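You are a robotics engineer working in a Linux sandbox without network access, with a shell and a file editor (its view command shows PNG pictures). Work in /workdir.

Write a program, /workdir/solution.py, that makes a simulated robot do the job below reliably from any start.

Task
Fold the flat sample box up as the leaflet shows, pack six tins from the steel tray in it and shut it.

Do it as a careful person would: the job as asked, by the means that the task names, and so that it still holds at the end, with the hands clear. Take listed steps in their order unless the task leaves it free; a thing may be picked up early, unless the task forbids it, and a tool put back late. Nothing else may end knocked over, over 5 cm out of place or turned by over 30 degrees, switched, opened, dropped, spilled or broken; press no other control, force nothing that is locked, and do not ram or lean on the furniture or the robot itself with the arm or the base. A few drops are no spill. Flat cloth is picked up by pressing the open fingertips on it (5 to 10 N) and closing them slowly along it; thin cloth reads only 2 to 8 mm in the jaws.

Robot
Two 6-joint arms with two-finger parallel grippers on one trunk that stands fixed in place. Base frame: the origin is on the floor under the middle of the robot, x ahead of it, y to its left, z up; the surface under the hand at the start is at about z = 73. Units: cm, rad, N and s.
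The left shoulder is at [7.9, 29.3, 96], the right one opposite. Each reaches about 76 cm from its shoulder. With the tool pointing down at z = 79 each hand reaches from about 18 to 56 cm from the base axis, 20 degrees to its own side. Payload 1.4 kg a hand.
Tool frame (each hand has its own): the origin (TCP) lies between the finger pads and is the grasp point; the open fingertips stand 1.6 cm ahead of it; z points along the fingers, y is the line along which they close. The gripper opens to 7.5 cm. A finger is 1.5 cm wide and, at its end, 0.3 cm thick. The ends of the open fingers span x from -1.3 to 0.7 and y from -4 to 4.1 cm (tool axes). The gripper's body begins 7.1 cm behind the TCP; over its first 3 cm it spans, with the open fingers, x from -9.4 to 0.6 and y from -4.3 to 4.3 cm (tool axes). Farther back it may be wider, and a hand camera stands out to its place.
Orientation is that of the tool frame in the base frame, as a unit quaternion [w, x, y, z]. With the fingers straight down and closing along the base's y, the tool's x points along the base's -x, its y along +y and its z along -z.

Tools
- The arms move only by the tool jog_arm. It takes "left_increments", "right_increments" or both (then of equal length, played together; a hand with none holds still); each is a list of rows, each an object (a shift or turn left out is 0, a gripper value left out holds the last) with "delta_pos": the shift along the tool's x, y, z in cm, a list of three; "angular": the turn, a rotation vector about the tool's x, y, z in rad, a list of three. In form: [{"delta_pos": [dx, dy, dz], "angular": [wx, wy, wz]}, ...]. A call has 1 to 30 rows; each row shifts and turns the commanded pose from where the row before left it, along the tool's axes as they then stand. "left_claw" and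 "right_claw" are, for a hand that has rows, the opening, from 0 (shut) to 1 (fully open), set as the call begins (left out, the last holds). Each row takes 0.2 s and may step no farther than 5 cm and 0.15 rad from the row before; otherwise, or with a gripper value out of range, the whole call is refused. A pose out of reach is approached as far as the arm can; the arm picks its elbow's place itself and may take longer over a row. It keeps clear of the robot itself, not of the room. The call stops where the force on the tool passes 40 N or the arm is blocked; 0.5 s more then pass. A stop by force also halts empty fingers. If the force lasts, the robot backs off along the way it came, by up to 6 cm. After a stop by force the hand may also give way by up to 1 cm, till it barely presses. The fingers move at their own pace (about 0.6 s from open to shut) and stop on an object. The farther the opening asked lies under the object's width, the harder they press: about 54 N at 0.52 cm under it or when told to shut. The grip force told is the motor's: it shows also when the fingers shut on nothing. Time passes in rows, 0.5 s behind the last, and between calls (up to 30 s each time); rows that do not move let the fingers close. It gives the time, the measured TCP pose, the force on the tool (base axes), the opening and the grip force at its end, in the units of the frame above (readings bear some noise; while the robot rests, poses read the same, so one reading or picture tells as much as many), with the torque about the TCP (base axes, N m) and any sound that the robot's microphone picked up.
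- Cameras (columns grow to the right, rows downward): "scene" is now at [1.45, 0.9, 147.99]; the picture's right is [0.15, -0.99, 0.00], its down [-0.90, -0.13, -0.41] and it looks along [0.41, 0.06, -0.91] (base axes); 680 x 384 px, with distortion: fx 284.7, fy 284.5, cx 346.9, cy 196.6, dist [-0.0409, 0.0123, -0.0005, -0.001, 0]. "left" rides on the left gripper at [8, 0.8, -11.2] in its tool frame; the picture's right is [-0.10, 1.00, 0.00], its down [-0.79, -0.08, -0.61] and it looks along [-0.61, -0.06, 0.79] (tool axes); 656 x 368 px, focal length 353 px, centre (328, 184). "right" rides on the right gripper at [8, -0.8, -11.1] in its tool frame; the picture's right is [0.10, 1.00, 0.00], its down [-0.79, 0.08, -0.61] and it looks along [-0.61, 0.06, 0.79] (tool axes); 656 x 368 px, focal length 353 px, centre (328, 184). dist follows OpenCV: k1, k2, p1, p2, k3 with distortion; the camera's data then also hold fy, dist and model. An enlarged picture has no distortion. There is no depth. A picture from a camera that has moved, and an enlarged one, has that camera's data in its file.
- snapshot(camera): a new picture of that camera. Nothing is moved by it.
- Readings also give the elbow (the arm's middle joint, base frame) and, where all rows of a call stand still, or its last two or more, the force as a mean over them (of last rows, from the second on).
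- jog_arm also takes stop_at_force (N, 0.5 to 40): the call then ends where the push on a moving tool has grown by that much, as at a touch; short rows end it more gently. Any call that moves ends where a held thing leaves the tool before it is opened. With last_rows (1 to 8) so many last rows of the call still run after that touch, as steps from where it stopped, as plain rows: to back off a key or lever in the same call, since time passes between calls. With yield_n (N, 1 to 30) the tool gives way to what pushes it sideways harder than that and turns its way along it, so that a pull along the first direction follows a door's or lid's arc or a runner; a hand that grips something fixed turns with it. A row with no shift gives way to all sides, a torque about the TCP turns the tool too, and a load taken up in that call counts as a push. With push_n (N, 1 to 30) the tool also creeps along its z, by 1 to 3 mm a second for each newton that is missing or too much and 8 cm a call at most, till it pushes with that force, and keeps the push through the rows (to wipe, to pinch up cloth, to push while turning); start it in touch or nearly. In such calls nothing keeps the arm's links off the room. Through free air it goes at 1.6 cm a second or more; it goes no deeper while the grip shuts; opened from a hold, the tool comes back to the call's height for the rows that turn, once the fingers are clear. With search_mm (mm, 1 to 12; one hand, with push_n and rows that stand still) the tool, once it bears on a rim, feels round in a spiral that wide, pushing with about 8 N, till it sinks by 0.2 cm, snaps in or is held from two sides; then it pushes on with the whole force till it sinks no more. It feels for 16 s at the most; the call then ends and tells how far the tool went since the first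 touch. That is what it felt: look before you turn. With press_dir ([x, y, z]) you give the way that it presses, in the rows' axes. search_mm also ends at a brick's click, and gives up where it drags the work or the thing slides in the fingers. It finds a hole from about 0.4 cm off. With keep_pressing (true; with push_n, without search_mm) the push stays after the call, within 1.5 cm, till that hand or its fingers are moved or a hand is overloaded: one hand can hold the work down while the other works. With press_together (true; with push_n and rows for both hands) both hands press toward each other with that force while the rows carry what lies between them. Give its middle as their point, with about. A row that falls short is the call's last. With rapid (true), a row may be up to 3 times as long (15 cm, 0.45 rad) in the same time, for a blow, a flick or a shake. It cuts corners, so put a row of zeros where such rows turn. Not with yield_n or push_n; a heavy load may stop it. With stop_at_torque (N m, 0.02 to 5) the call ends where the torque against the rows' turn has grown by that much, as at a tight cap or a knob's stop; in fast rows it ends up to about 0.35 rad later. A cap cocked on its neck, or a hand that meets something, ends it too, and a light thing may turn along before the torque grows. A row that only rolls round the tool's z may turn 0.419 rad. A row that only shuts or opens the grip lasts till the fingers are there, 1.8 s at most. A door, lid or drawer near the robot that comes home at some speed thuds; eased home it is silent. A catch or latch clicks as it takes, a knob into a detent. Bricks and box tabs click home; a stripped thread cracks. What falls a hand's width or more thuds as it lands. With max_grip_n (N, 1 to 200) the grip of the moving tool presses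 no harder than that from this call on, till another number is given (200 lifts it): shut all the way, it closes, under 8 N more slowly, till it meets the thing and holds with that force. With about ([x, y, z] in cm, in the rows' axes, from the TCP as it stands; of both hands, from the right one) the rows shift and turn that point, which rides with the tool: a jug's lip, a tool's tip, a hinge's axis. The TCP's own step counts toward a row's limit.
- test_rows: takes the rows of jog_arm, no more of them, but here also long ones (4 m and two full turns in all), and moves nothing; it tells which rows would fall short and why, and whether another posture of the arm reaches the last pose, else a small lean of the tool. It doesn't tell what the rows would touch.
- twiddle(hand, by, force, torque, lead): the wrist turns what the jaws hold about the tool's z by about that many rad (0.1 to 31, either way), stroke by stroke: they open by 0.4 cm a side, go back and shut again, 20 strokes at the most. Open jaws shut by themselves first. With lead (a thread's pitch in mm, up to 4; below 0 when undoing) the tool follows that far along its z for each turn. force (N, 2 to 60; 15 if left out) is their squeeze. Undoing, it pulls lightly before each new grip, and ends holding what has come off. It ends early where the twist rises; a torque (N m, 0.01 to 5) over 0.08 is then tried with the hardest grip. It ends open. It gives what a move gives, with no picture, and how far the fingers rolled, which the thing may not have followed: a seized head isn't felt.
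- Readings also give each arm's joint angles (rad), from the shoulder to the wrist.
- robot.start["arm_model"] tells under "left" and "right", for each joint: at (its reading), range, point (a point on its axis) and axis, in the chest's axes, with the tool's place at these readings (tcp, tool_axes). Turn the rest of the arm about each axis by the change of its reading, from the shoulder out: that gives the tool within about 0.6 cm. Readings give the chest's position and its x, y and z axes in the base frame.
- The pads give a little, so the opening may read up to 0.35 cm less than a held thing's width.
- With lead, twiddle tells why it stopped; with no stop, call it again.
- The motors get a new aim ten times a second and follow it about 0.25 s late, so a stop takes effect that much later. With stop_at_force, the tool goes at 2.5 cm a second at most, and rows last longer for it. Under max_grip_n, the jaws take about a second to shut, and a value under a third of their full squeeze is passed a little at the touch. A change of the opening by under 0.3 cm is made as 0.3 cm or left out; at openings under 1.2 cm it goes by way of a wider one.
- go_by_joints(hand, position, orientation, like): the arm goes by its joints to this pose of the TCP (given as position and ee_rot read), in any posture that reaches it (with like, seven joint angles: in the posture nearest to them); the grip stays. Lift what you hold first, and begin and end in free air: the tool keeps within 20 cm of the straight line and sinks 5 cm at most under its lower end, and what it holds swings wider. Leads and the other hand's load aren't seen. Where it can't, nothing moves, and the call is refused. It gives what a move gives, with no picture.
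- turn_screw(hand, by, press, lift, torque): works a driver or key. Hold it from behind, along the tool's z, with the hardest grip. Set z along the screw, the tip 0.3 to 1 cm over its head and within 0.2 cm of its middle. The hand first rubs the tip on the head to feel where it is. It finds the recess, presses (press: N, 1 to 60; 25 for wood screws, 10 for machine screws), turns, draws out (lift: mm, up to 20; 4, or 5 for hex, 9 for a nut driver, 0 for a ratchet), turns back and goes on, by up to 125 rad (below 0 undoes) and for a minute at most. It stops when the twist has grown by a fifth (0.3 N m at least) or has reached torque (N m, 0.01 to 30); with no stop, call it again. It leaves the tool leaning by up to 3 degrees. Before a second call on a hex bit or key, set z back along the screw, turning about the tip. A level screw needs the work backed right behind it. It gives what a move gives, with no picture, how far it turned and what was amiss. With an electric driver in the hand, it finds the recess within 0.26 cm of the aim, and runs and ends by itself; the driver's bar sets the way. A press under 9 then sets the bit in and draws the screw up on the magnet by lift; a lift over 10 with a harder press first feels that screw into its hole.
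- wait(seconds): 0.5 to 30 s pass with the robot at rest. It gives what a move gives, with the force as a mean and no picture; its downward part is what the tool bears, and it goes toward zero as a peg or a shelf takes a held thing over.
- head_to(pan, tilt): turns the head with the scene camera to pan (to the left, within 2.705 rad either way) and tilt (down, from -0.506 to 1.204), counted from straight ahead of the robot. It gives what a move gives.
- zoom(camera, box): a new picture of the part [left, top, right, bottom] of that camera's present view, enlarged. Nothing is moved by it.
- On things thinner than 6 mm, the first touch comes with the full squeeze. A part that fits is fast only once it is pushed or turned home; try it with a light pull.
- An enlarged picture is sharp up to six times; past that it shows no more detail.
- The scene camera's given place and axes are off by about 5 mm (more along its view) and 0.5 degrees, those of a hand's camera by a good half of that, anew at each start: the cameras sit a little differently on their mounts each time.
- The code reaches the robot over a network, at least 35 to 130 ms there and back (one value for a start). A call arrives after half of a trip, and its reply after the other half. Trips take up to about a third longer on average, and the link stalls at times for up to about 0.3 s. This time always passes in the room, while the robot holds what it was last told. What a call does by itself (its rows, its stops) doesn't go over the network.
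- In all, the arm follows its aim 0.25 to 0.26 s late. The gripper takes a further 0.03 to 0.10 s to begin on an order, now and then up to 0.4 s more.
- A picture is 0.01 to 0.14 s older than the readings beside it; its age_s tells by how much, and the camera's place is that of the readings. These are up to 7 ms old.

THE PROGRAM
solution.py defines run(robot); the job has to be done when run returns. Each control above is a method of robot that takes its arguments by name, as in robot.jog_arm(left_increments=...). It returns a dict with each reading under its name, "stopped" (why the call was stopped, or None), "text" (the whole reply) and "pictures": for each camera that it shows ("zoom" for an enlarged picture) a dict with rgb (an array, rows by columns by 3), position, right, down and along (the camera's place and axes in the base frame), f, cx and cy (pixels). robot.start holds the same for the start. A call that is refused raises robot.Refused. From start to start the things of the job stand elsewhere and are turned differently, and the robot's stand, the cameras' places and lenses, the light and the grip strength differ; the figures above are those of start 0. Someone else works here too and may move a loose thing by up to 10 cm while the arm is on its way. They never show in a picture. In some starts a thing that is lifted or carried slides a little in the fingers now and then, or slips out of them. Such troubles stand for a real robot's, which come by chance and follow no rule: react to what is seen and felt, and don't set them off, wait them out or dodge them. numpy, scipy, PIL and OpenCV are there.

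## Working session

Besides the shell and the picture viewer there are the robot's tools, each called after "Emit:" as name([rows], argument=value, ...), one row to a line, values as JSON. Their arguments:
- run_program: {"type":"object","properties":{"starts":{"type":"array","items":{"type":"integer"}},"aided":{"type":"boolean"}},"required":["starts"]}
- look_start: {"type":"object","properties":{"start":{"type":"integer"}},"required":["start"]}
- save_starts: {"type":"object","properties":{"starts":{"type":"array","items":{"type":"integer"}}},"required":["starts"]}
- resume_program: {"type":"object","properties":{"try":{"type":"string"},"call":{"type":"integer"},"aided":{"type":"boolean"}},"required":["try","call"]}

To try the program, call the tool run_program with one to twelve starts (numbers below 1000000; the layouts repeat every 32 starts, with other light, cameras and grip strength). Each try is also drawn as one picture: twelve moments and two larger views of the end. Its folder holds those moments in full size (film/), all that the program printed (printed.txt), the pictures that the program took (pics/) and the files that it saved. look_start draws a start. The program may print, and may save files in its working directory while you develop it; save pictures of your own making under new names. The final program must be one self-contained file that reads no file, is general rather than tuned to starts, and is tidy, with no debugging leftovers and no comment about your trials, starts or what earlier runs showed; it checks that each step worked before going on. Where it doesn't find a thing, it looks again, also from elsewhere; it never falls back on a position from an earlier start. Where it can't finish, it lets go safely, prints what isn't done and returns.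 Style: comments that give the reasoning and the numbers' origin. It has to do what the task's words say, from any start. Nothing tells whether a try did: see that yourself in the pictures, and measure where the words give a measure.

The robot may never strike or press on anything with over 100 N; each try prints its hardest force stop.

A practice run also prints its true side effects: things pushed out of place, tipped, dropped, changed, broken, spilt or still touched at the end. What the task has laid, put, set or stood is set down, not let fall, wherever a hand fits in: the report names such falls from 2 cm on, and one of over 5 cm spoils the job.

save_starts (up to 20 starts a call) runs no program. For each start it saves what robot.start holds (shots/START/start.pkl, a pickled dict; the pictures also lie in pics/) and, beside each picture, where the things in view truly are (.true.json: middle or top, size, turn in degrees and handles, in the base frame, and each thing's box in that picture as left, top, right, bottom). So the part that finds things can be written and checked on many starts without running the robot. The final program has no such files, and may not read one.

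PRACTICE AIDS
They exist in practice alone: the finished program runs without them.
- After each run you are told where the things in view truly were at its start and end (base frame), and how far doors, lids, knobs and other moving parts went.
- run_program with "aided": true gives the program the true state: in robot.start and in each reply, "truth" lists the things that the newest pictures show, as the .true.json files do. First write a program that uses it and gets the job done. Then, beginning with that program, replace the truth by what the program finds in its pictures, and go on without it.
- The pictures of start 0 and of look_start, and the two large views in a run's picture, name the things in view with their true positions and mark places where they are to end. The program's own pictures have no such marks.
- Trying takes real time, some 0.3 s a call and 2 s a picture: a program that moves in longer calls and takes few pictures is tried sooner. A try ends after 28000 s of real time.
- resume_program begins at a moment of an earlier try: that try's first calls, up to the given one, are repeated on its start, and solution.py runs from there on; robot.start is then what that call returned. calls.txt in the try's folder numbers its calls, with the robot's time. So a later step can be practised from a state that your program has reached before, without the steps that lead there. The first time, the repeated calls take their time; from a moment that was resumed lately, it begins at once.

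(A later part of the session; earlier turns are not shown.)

```bash
cd /workdir; ls; wc -l dev/src/* dev/*.py; cat dev/mk.sh dev/l.sh
```

```text
dev
pics
runs
shots
solution.py
start0
   53 dev/src/a_geom.py
  102 dev/src/b_card.py
  142 dev/src/c_view.py
  101 dev/src/d_arm.py
  220 dev/src/e_world.py
  121 dev/src/e_zroom.py
  153 dev/src/f_rig.py
  199 dev/src/h_skills.py
   45 dev/an1.py
   27 dev/an2.py
   41 dev/an3.py
   26 dev/e1.py
   21 dev/e10.py
    6 dev/e11.py
   22 dev/e2.py
   22 dev/e3.py
   30 dev/e4.py
   40 dev/e5.py
   21 dev/e6.py
   23 dev/e7.py
   26 dev/e8.py
    7 dev/e9.py
    8 dev/fitk.py
   42 dev/kin.py
   65 dev/lab.py
   64 dev/lib0.py
   72 dev/lib1.py
   10 dev/load.py
   12 dev/mont.py
   44 dev/pinch.py
   26 dev/reach.py
   30 dev/rect.py
    6 dev/res.py
   23 dev/summ.py
   12 dev/top.py
 1862 total
#!/bin/bash
# experiment build: dev/mk.sh pinch e9
cd /workdir; cat dev/src/*.py dev/lab.py $(for e in "$@"; do echo dev/$e.py; done) > solution.py; python3 -c "import ast;ast.parse(open('solution.py').read())"
#!/bin/bash
# print the newest run's log from line $1
d=$(ls -d /workdir/runs/* | tail -1); grep -v STATE $d/log.txt | awk -v n=${1:-0} '$1>=n' | cut -c1-${2:-250}
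```

```bash
cd /workdir; cat dev/src/a_geom.py dev/src/b_card.py dev/src/c_view.py dev/src/d_arm.py
```

```text
import cv2
import numpy as np
from scipy.spatial.distance import cdist
from scipy.spatial.transform import Rotation

X, Y, Z = np.eye(3)
rad, deg = np.radians, np.degrees


def unit(v):
    v = np.asarray(v, float)
    return v / np.linalg.norm(v, axis=-1, keepdims=True)


def rot(v):
    """Rotation matrix of a rotation vector."""
    angle = float(np.linalg.norm(v))
    if angle < 1e-12:
        return np.eye(3)
    x, y, z = np.asarray(v) / angle
    k = np.array([[0, -z, y], [z, 0, -x], [-y, x, 0]])
    return np.eye(3) + np.sin(angle) * k + (1 - np.cos(angle)) * k @ k


def rotvec(m):
    return Rotation.from_matrix(m).as_rotvec()


def frame(r=np.eye(3), p=(0, 0, 0)):
    t = np.eye(4)
    t[:3, :3], t[:3, 3] = r, p
    return t


def inverse(t):
    return frame(t[:3, :3].T, -t[:3, :3].T @ t[:3, 3])


def apply(t, points):
    return np.asarray(points, float) @ t[:3, :3].T + t[:3, 3]


def turn_about(point, v):
    """The rigid motion that turns by the rotation vector v about a point."""
    r = rot(v)
    return frame(r, point - r @ point)


def axes(z, x_hint):
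    """Tool axes with the fingers along z and x as near to x_hint as can be."""
    z = unit(z)
    x = unit(x_hint - z * (z @ np.asarray(x_hint, float)))
    return np.column_stack([x, np.cross(z, x), z])


# ---------------------------------------------------------------- the card
# Box frame: the origin is under the middle of the floor panel, v (its y) runs
# toward the front wall, u (its x) toward the "far" side, z up. The net was
# measured in rectified, enlarged pictures of the flat box (cm).
CARD = 0.3
SIDE_U, SIDE_TOP = 9.65, 14.62
EAR_V, WALL_V = 7.33, 7.66
RIM_V, INNER_V, INNER_END = 12.56, 13.24, 17.9
WING_U, FLAP_V, FLAP_END = 9.21, -26.9, -31.1


class Slab:
    """A convex outline between two heights."""

    def __init__(self, outline, low, high):
        self.outline, self.low, self.high = np.array(outline, float), low, high
        self.ends = np.roll(self.outline, -1, axis=0)
        along = unit(self.ends - self.outline)
        area = np.sum(self.outline[:, 0] * self.ends[:, 1] - self.outline[:, 1] * self.ends[:, 0])
        self.normals = np.sign(area) * np.column_stack([along[:, 1], -along[:, 0]])
        self.offsets = np.sum(self.outline * self.normals, 1)

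    def outside(self, points):
        """How far points lie outside the outline."""
        return (points[..., :2] @ self.normals.T - self.offsets).max(-1)

    def distance(self, points):
        side, over = self.outside(points), np.maximum(self.low - points[..., 2], points[..., 2] - self.high)
        return np.where((side > 0) & (over > 0), np.hypot(side, over), np.maximum(side, over))


class Panel(Slab):
    """A rigid piece of the net, hinged to its parent along a crease."""

    def __init__(self, parent, pivot, outward, outline, creases):
        super().__init__(outline, 0, CARD)
        self.parent = parent
        self.pivot = np.array([*pivot, CARD / 2])
        self.outward = np.array([*outward, 0.0])
        self.axis = np.cross(self.outward, Z)  # a positive turn lifts the panel
        self.cuts = [cut for i, cut in enumerate(zip(self.outline, self.ends, self.normals)) if i not in creases]


def build_net():
    def band(w0, v0, w1, v1):
        return [(w0, v0), (w1, v1), (-w1, v1), (-w0, v0)]

    net = {"floor": Panel(None, (0, 0), (1, 0), band(SIDE_U, -WALL_V, SIDE_U, WALL_V), (0, 1, 2, 3))}
    net["front"] = Panel("floor", (0, WALL_V), (0, 1), band(9.87, WALL_V, 9.87, RIM_V), (1, 3))
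    net["rim"] = Panel("front", (0, RIM_V), (0, 1), band(9.45, RIM_V, 9.4, INNER_V), (1, 3))
    net["inner"] = Panel("rim", (0, INNER_V), (0, 1), band(9.4, INNER_V, 9.08, INNER_END), (1, 3))
    net["back"] = Panel("floor", (0, -WALL_V), (0, -1), band(9.72, -WALL_V, 9.72, -RIM_V), (1, 3))
    net["lid"] = Panel("back", (0, -RIM_V), (0, -1), band(9.3, -RIM_V, 9.3, FLAP_V), (0, 1, 2, 3))
    net["flap"] = Panel("lid", (0, FLAP_V), (0, -1), band(8.8, FLAP_V, 7.55, FLAP_END), (3,))
    wing = [(WING_U, -13.35), (10.1, -13.55), (10.7, -13.95), (11.8, -15.05), (12.6, -16.3),
            (13.35, -17.8), (13.35, -24.75), (WING_U, -26.45)]
    for name, s in (("far", 1), ("near", -1)):
        side = [(SIDE_U, -EAR_V), (SIDE_TOP, -EAR_V), (SIDE_TOP, EAR_V), (SIDE_U, EAR_V)]
        net[name] = Panel("floor", (s * SIDE_U, 0), (s, 0), np.multiply(side, (s, 1)), (0, 2, 3))
        ear = [(10.05, EAR_V), (14.43, EAR_V), (14.43, 11.15), (13.4, 13.15), (10.05, 13.15)]
        for end, e in (("front", 1), ("back", -1)):
            net[f"{name} {end} ear"] = Panel(name, (0, e * EAR_V), (0, e), np.multiply(ear, (s, e)), (0,))
        net[f"{name} wing"] = Panel("lid", (s * WING_U, 0), (s, 0), np.multiply(wing, (s, 1)), (7,))
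    # The inner wall's free edge carries two tabs, and the floor two slots for them.
    for a, b, v in ((-9.08, -7.3, INNER_END), (-6.9, -3.8, 18.2), (-3.4, 3.4, INNER_END),
                    (3.8, 6.9, 18.2), (7.3, 9.08, INNER_END)):
        net["inner"].cuts.append((np.array([a, v]), np.array([b, v]), np.array([0.0, 1.0])))
    for s in (1, -1):
        for v, n in ((6.7, 1.0), (7.2, -1.0)):
            net["floor"].cuts.append((np.array([s * 3.7, v]), np.array([s * 7.0, v]), np.array([0.0, n])))
    return net


NET = build_net()
CREASES = [name for name in NET if name != "floor"]


def panel_frames(angles, base=np.eye(4)):
    """For each panel, the motion that takes it from the flat net to its place."""
    frames = {"floor": base}
    for name in CREASES:
        panel = NET[name]
        frames[name] = frames[panel.parent] @ turn_about(panel.pivot, rad(angles.get(name, 0.0)) * panel.axis)
    return frames


def cut_samples(pitch=0.5):
    """Points on the cut edges, on both faces: panel, place, outward direction, face's normal."""
    rows = []
    for k, panel in enumerate(NET.values()):
        for a, b, n in panel.cuts:
            count = max(1, int(np.linalg.norm(b - a) / pitch))
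            for t in (np.arange(count) + 0.5) / count:
                for z, face in ((CARD, 1), (0, -1)):
                    rows.append([k, *(a + t * (b - a)), z, *n, 0, 0, 0, face])
    rows = np.array(rows)
    return rows[:, 0].astype(int), rows[:, 1:4], rows[:, 4:7], rows[:, 7:10]


CUT_PANEL, CUT_POINT, CUT_OUT, CUT_FACE = cut_samples()


# ---------------------------------------------------------------- pictures
class View:
    """One picture, with its camera's pose (camera to base) and lens."""

    def __init__(self, camera, picture):
        self.camera = camera
        self.rgb = np.asarray(picture["rgb"], np.float32)
        r = np.column_stack([picture["right"], picture["down"], picture["along"]])
        self.pose = frame(Rotation.from_matrix(r).as_matrix(), picture["position"])
        self.focal = np.array([picture["f"], picture.get("fy", picture["f"])])
        self.centre = np.array([picture["cx"], picture["cy"]]) - 0.5  # as array indices
        self.dist = np.array(picture.get("dist", np.zeros(5)), float)
        self.size = np.array(self.rgb.shape[1::-1])
        smooth = cv2.GaussianBlur(self.rgb, (0, 0), 0.7)
        # Green minus red is linear in a mixed pixel, so it places an edge truly;
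        # divided by the brightness it tells card (0.2) from wood (-0.07) and greys (0).
        self.excess = smooth[..., 1] - smooth[..., 0]
        self.level = smooth[..., 1] + smooth[..., 0] + 10
        self.hidden = np.zeros(self.excess.shape, np.uint8)

    def project(self, points, pose=None):
        local = apply(inverse(self.pose if pose is None else pose), points)
        xy = np.clip(local[..., :2] / np.maximum(local[..., 2:], 1e-2), -3, 3)
        if self.dist.any():
            k1, k2, p1, p2, k3 = self.dist
            x, y = xy[..., 0], xy[..., 1]
            r2 = x * x + y * y
            gain = 1 + r2 * (k1 + r2 * (k2 + r2 * k3))
            xy = np.stack([x * gain + 2 * p1 * x * y + p2 * (r2 + 2 * x * x),
                           y * gain + p1 * (r2 + 2 * y * y) + 2 * p2 * x * y], -1)
        return xy * self.focal + self.centre

    def onto_plane(self, pixels, height):
        """Where the rays through these pixels meet a level plane."""
        xy = (np.asarray(pixels, float).reshape(-1, 2) - self.centre) / self.focal
        if self.dist.any():
            xy = cv2.undistortPoints(xy[:, None], np.eye(3), self.dist)[:, 0]
        rays = np.column_stack([xy, np.ones(len(xy))]) @ self.pose[:3, :3].T
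        eye = self.pose[:3, 3]
        return eye + rays * ((height - eye[2]) / np.minimum(rays[:, 2:], -1e-3))

    @staticmethod
    def sample(image, pixels):
        at = np.asarray(pixels, np.float32)
        flat = at.reshape(-1, at.shape[-2], 2)
        values = cv2.remap(image, flat[..., 0], flat[..., 1], cv2.INTER_LINEAR, borderMode=cv2.BORDER_REPLICATE)
        return values.reshape(at.shape[:-1] + image.shape[2:])

    def shows(self, pixels, margin=3):
        inside = np.all((pixels > margin) & (pixels < self.size - 1 - margin), -1)
        index = np.clip(pixels, 0, self.size - 1).astype(int)
        return inside & (self.hidden[index[..., 1], index[..., 0]] == 0)

    def hide(self, points, pose=None, grow=0):
        """Mark the picture of a convex body, given by its corners, as not telling anything."""
        local = apply(inverse(self.pose if pose is None else pose), points)
        if (local[:, 2] > 1).sum() >= 3:
            hull = cv2.convexHull(self.project(points[local[:, 2] > 1], pose).astype(np.int32))
            cv2.fillConvexPoly(self.hidden, hull, 1)
            if grow:
                cv2.polylines(self.hidden, [hull], True, 1, 2 * grow)


GREEN = 0.09  # between the card's 0.2 and the 0.04 that a colour cast gives to grey


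def first_panel_hit(frames, eye, targets):
    """For rays from the eye through the targets: the nearest panel's share of the way (inf: none)."""
    nearest = np.full(len(targets), np.inf)
    for name, panel in NET.items():
        back = inverse(frames[name])
        start, rays = apply(back, eye), (targets - eye) @ back[:3, :3].T
        face = CARD if start[2] > CARD / 2 else 0.0
        share = (face - start[2]) / np.where(np.abs(rays[:, 2]) < 1e-9, 1e-9, rays[:, 2])
        hit = (share > 0) & (panel.outside(start + share[:, None] * rays) < 0)
        nearest = np.where(hit, np.minimum(nearest, share), nearest)
    return nearest


def place_cuts(frames, index):
    stack = np.array(list(frames[name] for name in NET))[CUT_PANEL[index]]
    turn = stack[:, :3, :3]
    return [np.einsum("nij,nj->ni", turn, CUT_POINT[index]) + stack[:, :3, 3],
            np.einsum("nij,nj->ni", turn, CUT_OUT[index]), np.einsum("nij,nj->ni", turn, CUT_FACE[index])]


def visible_cuts(view, pose, frames):
    """The cut edges at which this view should show green turning into something else.

    Gives their indices, pixels and outward directions in the picture. The cut
    itself is brown, so an edge shows against other card too if the cut faces the eye.
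    """
    index = np.arange(len(CUT_PANEL))
    points, out, face = place_cuts(frames, index)
    eye = pose[:3, 3]
    sight = unit(eye - points)
    pixels = view.project(points, pose)
    keep = (np.sum(face * sight, 1) > 0.12) & view.shows(pixels)
    index, points, out, face, sight, pixels = (a[keep] for a in (index, points, out, face, sight, pixels))
    along = unit(view.project(points + 0.05 * np.cross(out, face), pose) - pixels + 1e-9)
    normal = np.column_stack([along[:, 1], -along[:, 0]])
    normal *= np.sign(np.sum(normal * (view.project(points + 0.05 * out, pose) - pixels), 1))[:, None]
    distance = np.linalg.norm(eye - points, axis=1)
    pixel_size = distance / view.focal[0]
    unblocked = first_panel_hit(frames, eye, points - 0.1 * out) > 1 - 0.25 / distance
    cut_shows = CARD * np.sum(out * sight, 1) > 1.6 * pixel_size
    beside = points + (normal @ pose[:3, :2].T) * np.maximum(3 * pixel_size, 0.12)[:, None]
    on_table = np.isinf(first_panel_hit(frames, eye, beside))
    keep = unblocked & (cut_shows | on_table)
    return index[keep], pixels[keep], normal[keep]


def edge_strength(view, pixels, normal, reach):
    """Along each normal, at every pixel within reach: how clearly green ends there (0 to 1)."""
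    steps = np.arange(-reach - 3, reach + 4)
    line = pixels[:, None] + steps[None, :, None] * normal[:, None]
    excess, level = view.sample(view.excess, line), view.sample(view.level, line)
    inner = (excess[:, :-6] + excess[:, 1:-5]) / (level[:, :-6] + level[:, 1:-5])
    fall = (excess[:, 2:-4] - excess[:, 4:-2]) / np.minimum(level[:, 1:-5], 400)
    outer = np.minimum(excess[:, 4:-2] / level[:, 4:-2], excess[:, 5:-1] / level[:, 5:-1])
    good = (inner > GREEN) & (outer < 0.7 * inner) & view.shows(line[:, 1:-5]) & view.shows(line[:, 5:-1])
    return np.where(good, np.maximum(fall, 0), 0.0)


def find_edges(view, pixels, normal, reach):
    """The nearest clear end of the green along each normal, each within its reach: pixels, or nan."""
    if not len(pixels):
        return np.zeros(0)
    widest = int(np.ceil(reach.max())) + 1
    strength = edge_strength(view, pixels, normal, widest)
    peak = (strength[:, 1:-1] >= strength[:, :-2]) & (strength[:, 1:-1] >= strength[:, 2:]) & (strength[:, 1:-1] > 0.035)
    offsets = np.arange(-widest + 1, widest)
    share = np.abs(offsets) / reach[:, None]
    merit = np.where(peak & (share <= 1), np.minimum(strength[:, 1:-1], 0.1) * np.exp(-2 * share ** 2), 0)
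    best = merit.argmax(1)
    rows = np.arange(len(best))
    a, b, c = strength[rows, best], strength[rows, best + 1], strength[rows, best + 2]
    fine = np.where((a > 0) & (c > 0), 0.5 * (a - c) / np.minimum(a - 2 * b + c, -1e-6), 0)
    return np.where(merit.max(1) > 0, offsets[best] + fine, np.nan)



# ---------------------------------------------------------------- the arms
# Link sizes (cm) and joint ranges (rad) are those of robot.start["arm_model"].
# The left arm is the mirror image of the right one.
SIGN = {"left": -1, "right": 1}
SHOULDER_OUT, SHOULDER_Z, UPPER_ARM, FOREARM, FOREARM_BEND, WRIST_LINK = 2.0, 96.0, 26.4, 25.22, 0.2403, 7.39
WRIST_TO_TCP = np.array([4.41, 0.0, 16.63])
JOINT_LOW = np.array([-2.583, -1.536, 0.035, -1.536, 0.035, -2.059])
JOINT_HIGH = np.array([3.019, 2.059, 3.054, 1.536, 3.107, 2.059])


def arm_base(hand):
    return np.array([6.0, -30.0 * SIGN[hand], 0.0])


def arm_chain(hand, q):
    """The tool's pose for six joint angles, and each joint's point and axis."""
    s = SIGN[hand]
    plane = rot(Z * s * q[0])
    out, across = plane[:, 0], plane[:, 1]
    points = [arm_base(hand), arm_base(hand) + SHOULDER_OUT * out + SHOULDER_Z * Z]
    for length, slope in ((UPPER_ARM, q[1]), (FOREARM, q[1] + q[2] - FOREARM_BEND), (WRIST_LINK, sum(q[1:4]))):
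        points.append(points[-1] + length * (np.sin(slope) * out + np.cos(slope) * Z))
    wrist = plane @ rot(Y * sum(q[1:4])) @ rot(X * s * (q[4] - np.pi / 2))
    r = wrist @ rot(Z * s * q[5])
    joint_axes = [s * Z, across, across, across, s * wrist[:, 0], s * wrist[:, 2]]
    return frame(r, points[-1] + r @ WRIST_TO_TCP), np.array(points + points[-1:]), np.array(joint_axes)


def arm_angles(hand, poses):
    """Elbow-up joint angles for tool poses (any number), and the room left to the nearest joint limit."""
    s = SIGN[hand]
    r = poses[..., :3, :3]
    wrist = poses[..., :3, 3] - r @ WRIST_TO_TCP - arm_base(hand)
    bearing = np.arctan2(wrist[..., 1], wrist[..., 0])
    c, n = np.cos(bearing)[..., None], np.sin(bearing)[..., None]
    out, across = c * r[..., 0, :] + n * r[..., 1, :], c * r[..., 1, :] - n * r[..., 0, :]
    pitch = np.arctan2(out[..., 2], r[..., 2, 2]) % (2 * np.pi)
    far = np.hypot(wrist[..., 0], wrist[..., 1]) - SHOULDER_OUT - WRIST_LINK * np.sin(pitch)
    up = wrist[..., 2] - SHOULDER_Z - WRIST_LINK * np.cos(pitch)
    cosine = (far ** 2 + up ** 2 - UPPER_ARM ** 2 - FOREARM ** 2) / (2 * UPPER_ARM * FOREARM)
    bend = np.arccos(np.clip(cosine, -1, 1))
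    lean = np.arctan2(far, up) - np.arctan2(FOREARM * np.sin(bend), UPPER_ARM + FOREARM * np.cos(bend))
    q = np.stack([s * bearing, lean, bend + FOREARM_BEND, pitch - lean - bend - FOREARM_BEND,
                  np.pi / 2 - s * np.arcsin(np.clip(across[..., 2], -1, 1)),
                  s * np.arctan2(across[..., 0], across[..., 1])], -1)
    room = np.minimum(q - JOINT_LOW, JOINT_HIGH - q).min(-1)
    return q, np.minimum(room, np.where(cosine < 1, 0.5 * bend - 0.1, -0.1 - 3 * (cosine - 1)))


# The hand in its tool frame, from the robot's description and its outline in the
# hand cameras. A finger's cross sections: z, x from, x to, thickness.
FINGER = ((1.6, -0.6, 0.7, 0.28), (-1.4, -3.4, 0.7, 0.8), (-6.2, -7.0, 0.7, 2.5))
TIP, OPEN = 1.6, 7.5  # the fingertips' lead over the TCP, and the widest opening


def box_corners(x, y, z):
    return np.array([[a, b, c] for a in x for b in y for c in z], float)


def finger_pieces(opening):
    """The corners of each finger's two convex halves."""
    pieces = []
    for side in (1, -1):
        rings = [box_corners((x0, x1), side * (opening / 2 + np.array([0, thick])), (z,)) for z, x0, x1, thick in FINGER]
        pieces += [np.vstack(rings[:2]), np.vstack(rings[1:])]
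    return pieces


def hand_pieces(opening):
    half = max(4.6, opening / 2 + 2.6)
    return finger_pieces(opening) + [box_corners((-9.4, 0.9), (-half, half), (-6.4, -10.1))]


WRIST_PIECES = [box_corners((-7.6, -1.2), (-3.2, 3.2), (-10, -20)),  # the gripper's motor
                box_corners((5.5, 10.8), (-3, 3), (-10, -14.8)),  # the camera
                box_corners((-2, 7), (-1.3, 1.3), (-12, -15))]  # its stalk


def link_piece(a, b, radius):
    return np.vstack([p + box_corners(*[(-radius, radius)] * 3) * 0.85 for p in (a, b)])


def arm_pieces(hand, q, opening):
    """Convex pieces that cover the whole arm, in the base frame."""
    tool, points, _ = arm_chain(hand, q)
    links = [link_piece(a, b, r) for a, b, r in zip(points[1:4], points[2:5], (6, 5, 4.5))]
    return [apply(tool, piece) for piece in hand_pieces(opening) + WRIST_PIECES] + links


def sag(hand, q):
    """How far the joints give under the arm's weight, beyond their mean (degrees).

    Hand-camera views of a known object give 0.25 and 0.6 degrees per N m at the
    elbow and the wrist; the masses (kg) need only be rough for that.
    """
    tool, points, joint_axes = arm_chain(hand, q)
    loads = ((1.0, (points[2] + points[3]) / 2), (0.4, points[4]), (0.8, apply(tool, [-3.5, 0, -10])))
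    torque = [sum(0.0981 * m * joint_axes[j] @ np.cross(at - points[j], -Z) for m, at in loads[j - 2:]) for j in (2, 3)]
    return np.array([0, 0, 0.25 * (torque[0] - 4.0), 0.6 * (torque[1] - 0.7), 0, 0])
```

```bash
cd /workdir; cat dev/src/e_world.py dev/src/e_zroom.py
```

```text
# ---------------------------------------------------------------- what is where
TABLE_Z = 73.0
HANDS = ("left", "right")


def blocks(**sizes):
    ends = np.cumsum(list(sizes.values()))
    return {name: np.arange(end - size, end) for (name, size), end in zip(sizes.items(), ends)}


# The state, in cm and degrees. A joint truly stands at its reading plus a fixed
# offset plus a small play that changes as it moves; a mount is a camera's error.
SLOT = blocks(box=6, creases=len(CREASES), scene_mount=6, left_offset=6, left_play=6, left_mount=6,
              right_offset=6, right_play=6, right_mount=6)
SLOT.update({name: SLOT["creases"][[k]] for k, name in enumerate(CREASES)})
PLAY = np.array([0.12, 0.12, 0.15, 0.3, 0.3, 0.2])
# The hand cameras' places in their tool frames; the pictures' own are noisy.
LENS = {hand: frame(Rotation.from_matrix(np.array([[0.098 * s, -0.787, -0.609], [0.995, 0.078 * s, 0.059 * s],
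                                                   [0, -0.612, 0.791]])).as_matrix(), [8.0, -0.79 * s, -11.2])
        for hand, s in SIGN.items()}


def carried_by(crease):
    """For each panel: does it turn with this crease?"""
    def hangs(name):
        return name is not None and (name == crease or hangs(NET[name].parent))
    return np.array([hangs(name) for name in NET])


CARRIED = {name: carried_by(name) for name in CREASES}


def twists(pose_of, x, slots):
    """How a pose moves (shift at the origin, turn) per unit of each of these state values."""
    back, result = inverse(pose_of(x)), []
    for k in slots:
        nudged = x.copy()
        nudged[k] += 1e-4
        d = (pose_of(nudged) @ back) / 1e-4
        result.append([*d[:3, 3], d[2, 1], d[0, 2], d[1, 0]])
    return np.array(result).T


class World:
    """A Kalman filter over the box, its creases, and the errors of arms and cameras."""

    def __init__(self):
        spread = np.zeros(SLOT["right_mount"][-1] + 1)
        spread[SLOT["box"]] = 1
        spread[SLOT["creases"]] = 0.3
        spread[SLOT["scene_mount"]] = [0.5, 0.5, 0.8, 0.5, 0.5, 0.5]
        for hand in HANDS:
            spread[SLOT[hand + "_offset"]] = [1.0, 1.3, 1.5, 3.0, 2.0, 2.0]
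            spread[SLOT[hand + "_play"]] = PLAY
            spread[SLOT[hand + "_mount"]] = [0.2, 0.2, 0.25, 0.3, 0.3, 0.3]
        self.x, self.cov = np.zeros(len(spread)), np.diag(spread ** 2)
        self.joints, self.opening = {}, {}

    def assume(self, name, value, spread):
        """Forget what was known of a part of the state, and take this instead."""
        slots = SLOT[name]
        self.cov[slots, :] = self.cov[:, slots] = 0
        self.cov[slots, slots] = np.square(spread)
        self.x[slots] = value

    def doubt(self, name, spread):
        self.cov[SLOT[name], SLOT[name]] += np.square(spread)

    def spread(self, name):
        return np.sqrt(self.cov[SLOT[name], SLOT[name]])

    def put_box(self, pose, shift=0.5, turn=2.0, loose=False):
        """The box is about at this pose: flat on the table, or loose in height and tilt."""
        yaw = np.arctan2(pose[1, 0], pose[0, 0])
        tilt = deg(rotvec(rot(-Z * yaw) @ pose[:3, :3]))[:2] if loose else (0, 0)
        self.assume("box", [*pose[:2, 3], pose[2, 3] - TABLE_Z if loose else 0, *tilt, deg(yaw)],
                    [shift, shift, shift if loose else 0.03, *[turn if loose else 0.1] * 2, turn])

    def note_readings(self, reply):
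        for hand in HANDS:
            q = np.delete(reply[hand + "_joint angles"], 2)
            # The play is new after about half a radian of travel.
            keep = np.exp(-np.abs(q - self.joints.get(hand, q)) / 0.5)
            slots = SLOT[hand + "_play"]
            self.x[slots] *= keep
            self.cov[slots, :] *= keep[:, None]
            self.cov[:, slots] *= keep
            self.cov[slots, slots] += PLAY ** 2 * (1 - keep ** 2)
            self.joints[hand], self.opening[hand] = q, reply[hand + "_grip_width"]

    def box(self, x=None):
        b = (self.x if x is None else x)[SLOT["box"]]
        return frame(rot(Z * rad(b[5])) @ rot(rad([b[3], b[4], 0])), b[:3] + TABLE_Z * Z)

    def angles(self, x=None):
        return dict(zip(CREASES, (self.x if x is None else x)[SLOT["creases"]]))

    def frames(self, x=None):
        return panel_frames(self.angles(x), self.box(x))

    def joint_error(self, hand, q, x):
        return rad(x[SLOT[hand + "_offset"]] + x[SLOT[hand + "_play"]] + sag(hand, q))

    def true_joints(self, hand, x=None):
        return self.joints[hand] + self.joint_error(hand, self.joints[hand], self.x if x is None else x)

    def tool(self, hand, x=None):
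        """Where the tool truly is."""
        return arm_chain(hand, self.true_joints(hand, x))[0]

    def reading_for(self, hand, pose):
        """The pose to command for the tool to be truly at this one."""
        q = arm_angles(hand, pose)[0]
        return arm_chain(hand, q - self.joint_error(hand, q, self.x))[0] @ inverse(arm_chain(hand, q)[0]) @ pose

    def pose_for(self, hand, reading):
        q = arm_angles(hand, reading)[0]
        return arm_chain(hand, q + self.joint_error(hand, q, self.x))[0] @ inverse(arm_chain(hand, q)[0]) @ reading

    def camera(self, view, x=None):
        x = self.x if x is None else x
        mount = x[SLOT[view.camera + "_mount"]]
        if view.camera == "scene":
            return frame(rot(rad(mount[3:])) @ view.pose[:3, :3], view.pose[:3, 3] + mount[:3])
        return self.tool(view.camera, x) @ LENS[view.camera] @ frame(rot(rad(mount[3:])), mount[:3])

    def view(self, camera, picture):
        """A picture taken at the last readings, with the arms masked out."""
        view = View(camera, picture)
        pose = self.camera(view)
        for hand in HANDS:
            pieces = arm_pieces(hand, self.true_joints(hand), self.opening[hand])
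            for piece in pieces[:5] if hand == camera else pieces:
                view.hide(piece, pose, grow=12 if hand == camera else 3)
        return view

    def edge_slopes(self, view, x, index, normal):
        """Pixels of these edge points, and how they move along their normals with the state."""
        frames, pose = self.frames(x), self.camera(view, x)
        points = place_cuts(frames, index)[0]
        pixels = view.project(points, pose)
        pull = np.column_stack([np.sum((view.project(points + 0.01 * e, pose) - pixels) * normal, 1) / 0.01 for e in (X, Y, Z)])
        wrench = np.hstack([pull, np.cross(points, pull)])
        slope = np.zeros((len(index), len(x)))
        slope[:, SLOT["box"]] = wrench @ twists(self.box, x, SLOT["box"])
        for name in CREASES:
            axis = rad(frames[name][:3, :3] @ NET[name].axis)
            twist = np.r_[np.cross(apply(frames[name], NET[name].pivot), axis), axis]
            slope[:, SLOT[name][0]] = (wrench @ twist) * CARRIED[name][CUT_PANEL[index]]
        slots = np.concatenate([SLOT[key] for key in SLOT if key.startswith(view.camera + "_")])
        slope[:, slots] = -wrench @ twists(lambda at: self.camera(view, at), x, slots)
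        return pixels, slope

    def fit(self, views, start=None, rounds=9):
        """Move the state till the model's cut edges lie on those seen (iterated Kalman update).

        Each edge is looked for only as far off as the state's doubt allows, and
        counts the less the farther it lies from what the others say. Gives the
        new state, its covariance, and the edge points expected and found.
        """
        x = (self.x if start is None else start).copy()
        prior = np.linalg.inv(self.cov)
        cov = self.cov
        for turn in range(rounds):
            rows = []
            for view in views:
                index, _, normal = visible_cuts(view, self.camera(view, x), self.frames(x))
                pixels, slope = self.edge_slopes(view, x, index, normal)
                doubt = np.sqrt(np.einsum("ij,jk,ik->i", slope, cov, slope))
                reach = np.clip(2.5 * doubt + 2.5, 3, 45)
                rows.append((index, find_edges(view, pixels, normal, reach), slope, reach))
            index, offset, slope, reach = (np.concatenate(column) for column in zip(*rows))
            expected, ok = index, ~np.isnan(offset)
            index, offset, slope, reach = index[ok], offset[ok], slope[ok], reach[ok]
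            step = np.zeros(len(x))
            for scale in (0.6, 0.4, 0.3, 0.25, 0.25):
                # Neighbouring points share their errors, hence a noise of over a pixel.
                trust = 1 / (1 + ((slope @ step - offset) / (scale * reach)) ** 2) ** 2 / (0.6 * reach) ** 2
                weight = prior + slope.T @ (slope * trust[:, None])
                step = np.linalg.solve(weight, prior @ (self.x - x) + slope.T @ (trust * offset))
            x += step
            cov = np.linalg.inv(weight) + self.cov * 0.25 ** (turn + 1) * (turn < rounds - 3)
        return x, cov, expected, index[np.abs(slope @ step - offset) < 1.5]

    def update(self, views, start=None, share=0.6):
        """Take in what the views show, if enough of the expected edges are there."""
        x, cov, expected, found = self.fit(views, start)
        good = len(found) >= max(12, share * len(expected))
        if good:
            self.x, self.cov = x, (cov + cov.T) / 2
        self.expected, self.found = expected, found
        return good


def top_view(view, pose, height, corner, size, pitch):
    """The pixels of a level grid: rows along x, columns along y."""
    grid = np.mgrid[:size[0], :size[1]].transpose(1, 2, 0) * pitch + corner
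    pixels = view.project(np.dstack([grid, np.full(size, height)]), pose)
    return pixels, view.shows(pixels)


def find_blank(view, pose):
    """The flat blank's pose by its green shape, at any turn, and the share of it that shows."""
    pitch, corner, half = 0.5, np.array([-25.0, -100.0]), 70
    pixels, shown = top_view(view, pose, TABLE_Z + CARD, corner, (280, 400), pitch)
    green = view.sample(view.excess, pixels) / view.sample(view.level, pixels) > GREEN
    evidence = (np.where(green, 1, -1) * shown).astype(np.float32)
    grid = np.mgrid[-half:half + 1, -half:half + 1].transpose(1, 2, 0) * pitch
    outside = np.min([panel.outside(grid) for panel in NET.values()], 0)
    shape = np.where(outside < 0, 1, np.where(outside < 2, -1, 0)).astype(np.float32)
    best = (-np.inf,)
    for yaw in range(-180, 180, 4):
        turned = cv2.warpAffine(shape, cv2.getRotationMatrix2D((half, half), yaw, 1), shape.shape)
        score = cv2.matchTemplate(evidence, turned, cv2.TM_CCORR)
        cell = np.unravel_index(score.argmax(), score.shape)
        best = max(best, (score[cell] / np.abs(shape).sum(), yaw, cell))
    score, yaw, cell = best
    return frame(rot(Z * rad(yaw)), [*(corner + (np.array(cell) + half) * pitch), TABLE_Z]), score


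# ---------------------------------------------------------------- keeping clear
def finger_section(z):
    """A finger's slanted edge (x) and its thickness at this z."""
    zs, slanted, _, thick = np.array(FINGER[::-1]).T
    return np.interp(z, zs, slanted), np.interp(z, zs, thick)


def build_balls():
    """Balls that cover the hand: x, y, z, radius, room to keep, and which jaw carries them (or 0)."""
    balls = []
    for z in (1.45, 0.9, 0.3, -0.4, -1.2, -2.1, -3.1, -4.3, -5.6):
        slanted, thick = finger_section(z)
        radius = thick / 2
        for x in np.linspace(slanted + radius, 0.7 - radius, 2 + int((0.7 - slanted) / max(1.0, thick))):
            balls += [(x, side * radius, z, radius, 0.25 + 0.05 * (1.6 - z), side) for side in (1, -1)]
    balls += [(x, y, -8.3, 1.9, 0.8, 0) for x in (-7.6, -5.3, -3.1, -0.9) for y in (-3, 0, 3)]
    balls += [(-4.4, 0, -12.5, 3.4, 1.2, 0), (-4.4, 0, -16.6, 4.3, 1.5, 0), (8.1, 0, -12.4, 3.5, 1.2, 0),
              (1, 0, -13.5, 1.7, 1.2, 0), (4, 0, -13.5, 1.7, 1.2, 0)]
    return np.array(balls)


HAND_BALLS = build_balls()
LINK_RADII = np.array([6, 6, 6, 6.5, 5.5, 5, 5, 5, 5])
RADII = np.r_[HAND_BALLS[:, 3], LINK_RADII]
KEEP = np.r_[HAND_BALLS[:, 4], np.full(len(LINK_RADII), 1.5)]
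ON_FINGER = np.r_[HAND_BALLS[:, 5] != 0, np.zeros(len(LINK_RADII), bool)]
ON_HAND = np.arange(len(RADII)) < len(HAND_BALLS)
BULKY = RADII > 0.7
ROBOT_BODY = [Slab([(-20, -45), (14, -45), (14, 45), (-20, 45)], 84, 89),  # the plate that carries the arms
              Slab([(-8, -8), (8, -8), (8, 8), (-8, 8)], 0, 160)]  # the trunk and the head's mast


def arm_balls(hand, poses, q, opening):
    """The centres of the balls that cover hand and arm, for any number of poses."""
    local = HAND_BALLS[:, :3] + np.outer(HAND_BALLS[:, 5], Y) * opening / 2
    on_hand = np.einsum("...ij,nj->...ni", poses[..., :3, :3], local) + poses[..., None, :3, 3]
    out = np.stack([np.cos(q[..., 0]), SIGN[hand] * np.sin(q[..., 0]), 0 * q[..., 0]], -1)
    shoulder = arm_base(hand) + SHOULDER_OUT * out + SHOULDER_Z * Z
    lean, slope = q[..., 1:2], q[..., 1:2] + q[..., 2:3] - FOREARM_BEND
    elbow = shoulder + UPPER_ARM * (np.sin(lean) * out + np.cos(lean) * Z)
    wrist = elbow + FOREARM * (np.sin(slope) * out + np.cos(slope) * Z)
    links = [shoulder + t * (elbow - shoulder) for t in (0.25, 0.5, 0.75, 1)] + [elbow + t * (wrist - elbow) for t in np.linspace(0.2, 1, 5)]
    return np.concatenate([on_hand, np.stack(links, -2)], -2)


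class Stage:
    """One moment of a move: the jaws' opening, the panels' places, and what the fingers may touch."""

    def __init__(self, opening, frames, touched=()):
        self.opening, self.frames, self.touched = opening, frames, touched


class Room:
    """The table's front edge and the things that stand about."""

    def __init__(self, edge, things):
        self.edge, self.things = edge, things
        self.table = Slab([(edge, -150), (200, -150), (200, 150), (edge, 150)], 0, TABLE_Z)

    def spare(self, hand, poses, stages, other=None):
        """For each candidate's poses (one per stage): the least room to spare, in cm.

        A twentieth of a radian to a joint's limit counts as a centimetre. Other
        holds the centres of the other arm's balls, in one or more of its poses.
        """
        q, room = arm_angles(hand, poses)
        steady = np.abs(np.diff(q, axis=1)).max((1, 2), initial=0) < 2.5
        spare = np.where(steady, 20 * room.min(1) - 1, -9.0)
        for k, stage in enumerate(stages):
            live = np.flatnonzero(spare > 0)
            balls = arm_balls(hand, poses[live, k], q[live, k], stage.opening)
            gaps = np.where(ON_FINGER & bool(stage.touched), 9, self.table.distance(balls))
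            for slab in self.things.values():
                gaps = np.minimum(gaps, slab.distance(balls))
            for slab in ROBOT_BODY:
                gaps = np.minimum(gaps, np.where(ON_HAND, slab.distance(balls), 99))
            for name, panel in NET.items():
                gap = panel.distance(apply(inverse(stage.frames[name]), balls))
                gaps = np.minimum(gaps, np.where(ON_FINGER & (name in stage.touched), 9, gap))
            spare[live] = np.minimum(spare[live], (gaps - RADII - KEEP).min(1))
            if other is not None and len(live):
                theirs = other.reshape(-1, len(RADII), 3)[:, BULKY]
                apart = cdist(balls[:, BULKY].reshape(-1, 3), theirs.reshape(-1, 3)) - np.tile(RADII[BULKY], len(theirs))
                spare[live] = np.minimum(spare[live], (apart.min(1).reshape(len(live), -1) - RADII[BULKY]).min(1) - 2.5)
        return spare


def leanings(tilts, bearings=12, rolls=12):
    """Tool orientations: each tilt from straight down, toward every bearing, at every roll."""
    down = np.diag([-1.0, 1, -1])
    return np.array([rot(rad(tilt) * np.array([np.cos(b), np.sin(b), 0])) @ rot(Z * roll) @ down
                     for tilt in tilts for b in np.linspace(0, 2 * np.pi, bearings if tilt else 1, endpoint=False)
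                     for roll in np.linspace(0, 2 * np.pi, rolls, endpoint=False)])


def frames_of(turns, places):
    poses = np.zeros(np.broadcast_shapes(turns.shape[:-2], np.shape(places)[:-1]) + (4, 4))
    poses[..., :3, :3], poses[..., :3, 3], poses[..., 3, 3] = turns, places, 1
    return poses


def finger_edges(opening, sides=(1, -1)):
    """Points along the four long edges of the fingers, in the tool frame."""
    z = np.arange(1.6, -6.2, -0.25)
    slanted, thick = finger_section(z)
    return np.vstack([np.column_stack([x, side * (opening / 2 + y), z])
                      for side in sides for x in (slanted, 0 * z + 0.7) for y in (0 * z, thick)])


def touching(turns, place, name, point, face, opening=0.0, sides=(1, -1)):
    """Tool poses with the fingertips at a point of a panel, drawn back till they just touch it.

    Place is the panel's frame, and face is 1 for its upper face and -1 for its underside.
    """
    tip = np.array([0, np.mean(sides) * (opening / 2 + 0.14), TIP])
    edges = np.einsum("ij,cjk,nk->cni", place[:3, :3].T, turns, finger_edges(opening, sides) - tip) + [*point, 0]
    depth = np.where(NET[name].outside(edges) < 0, -face * edges[..., 2], 0).max(1)
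    local = np.array([*point, CARD * (face > 0)]) + np.outer(face * depth, Z)
    return frames_of(turns, apply(place, local) - turns @ tip), depth
```

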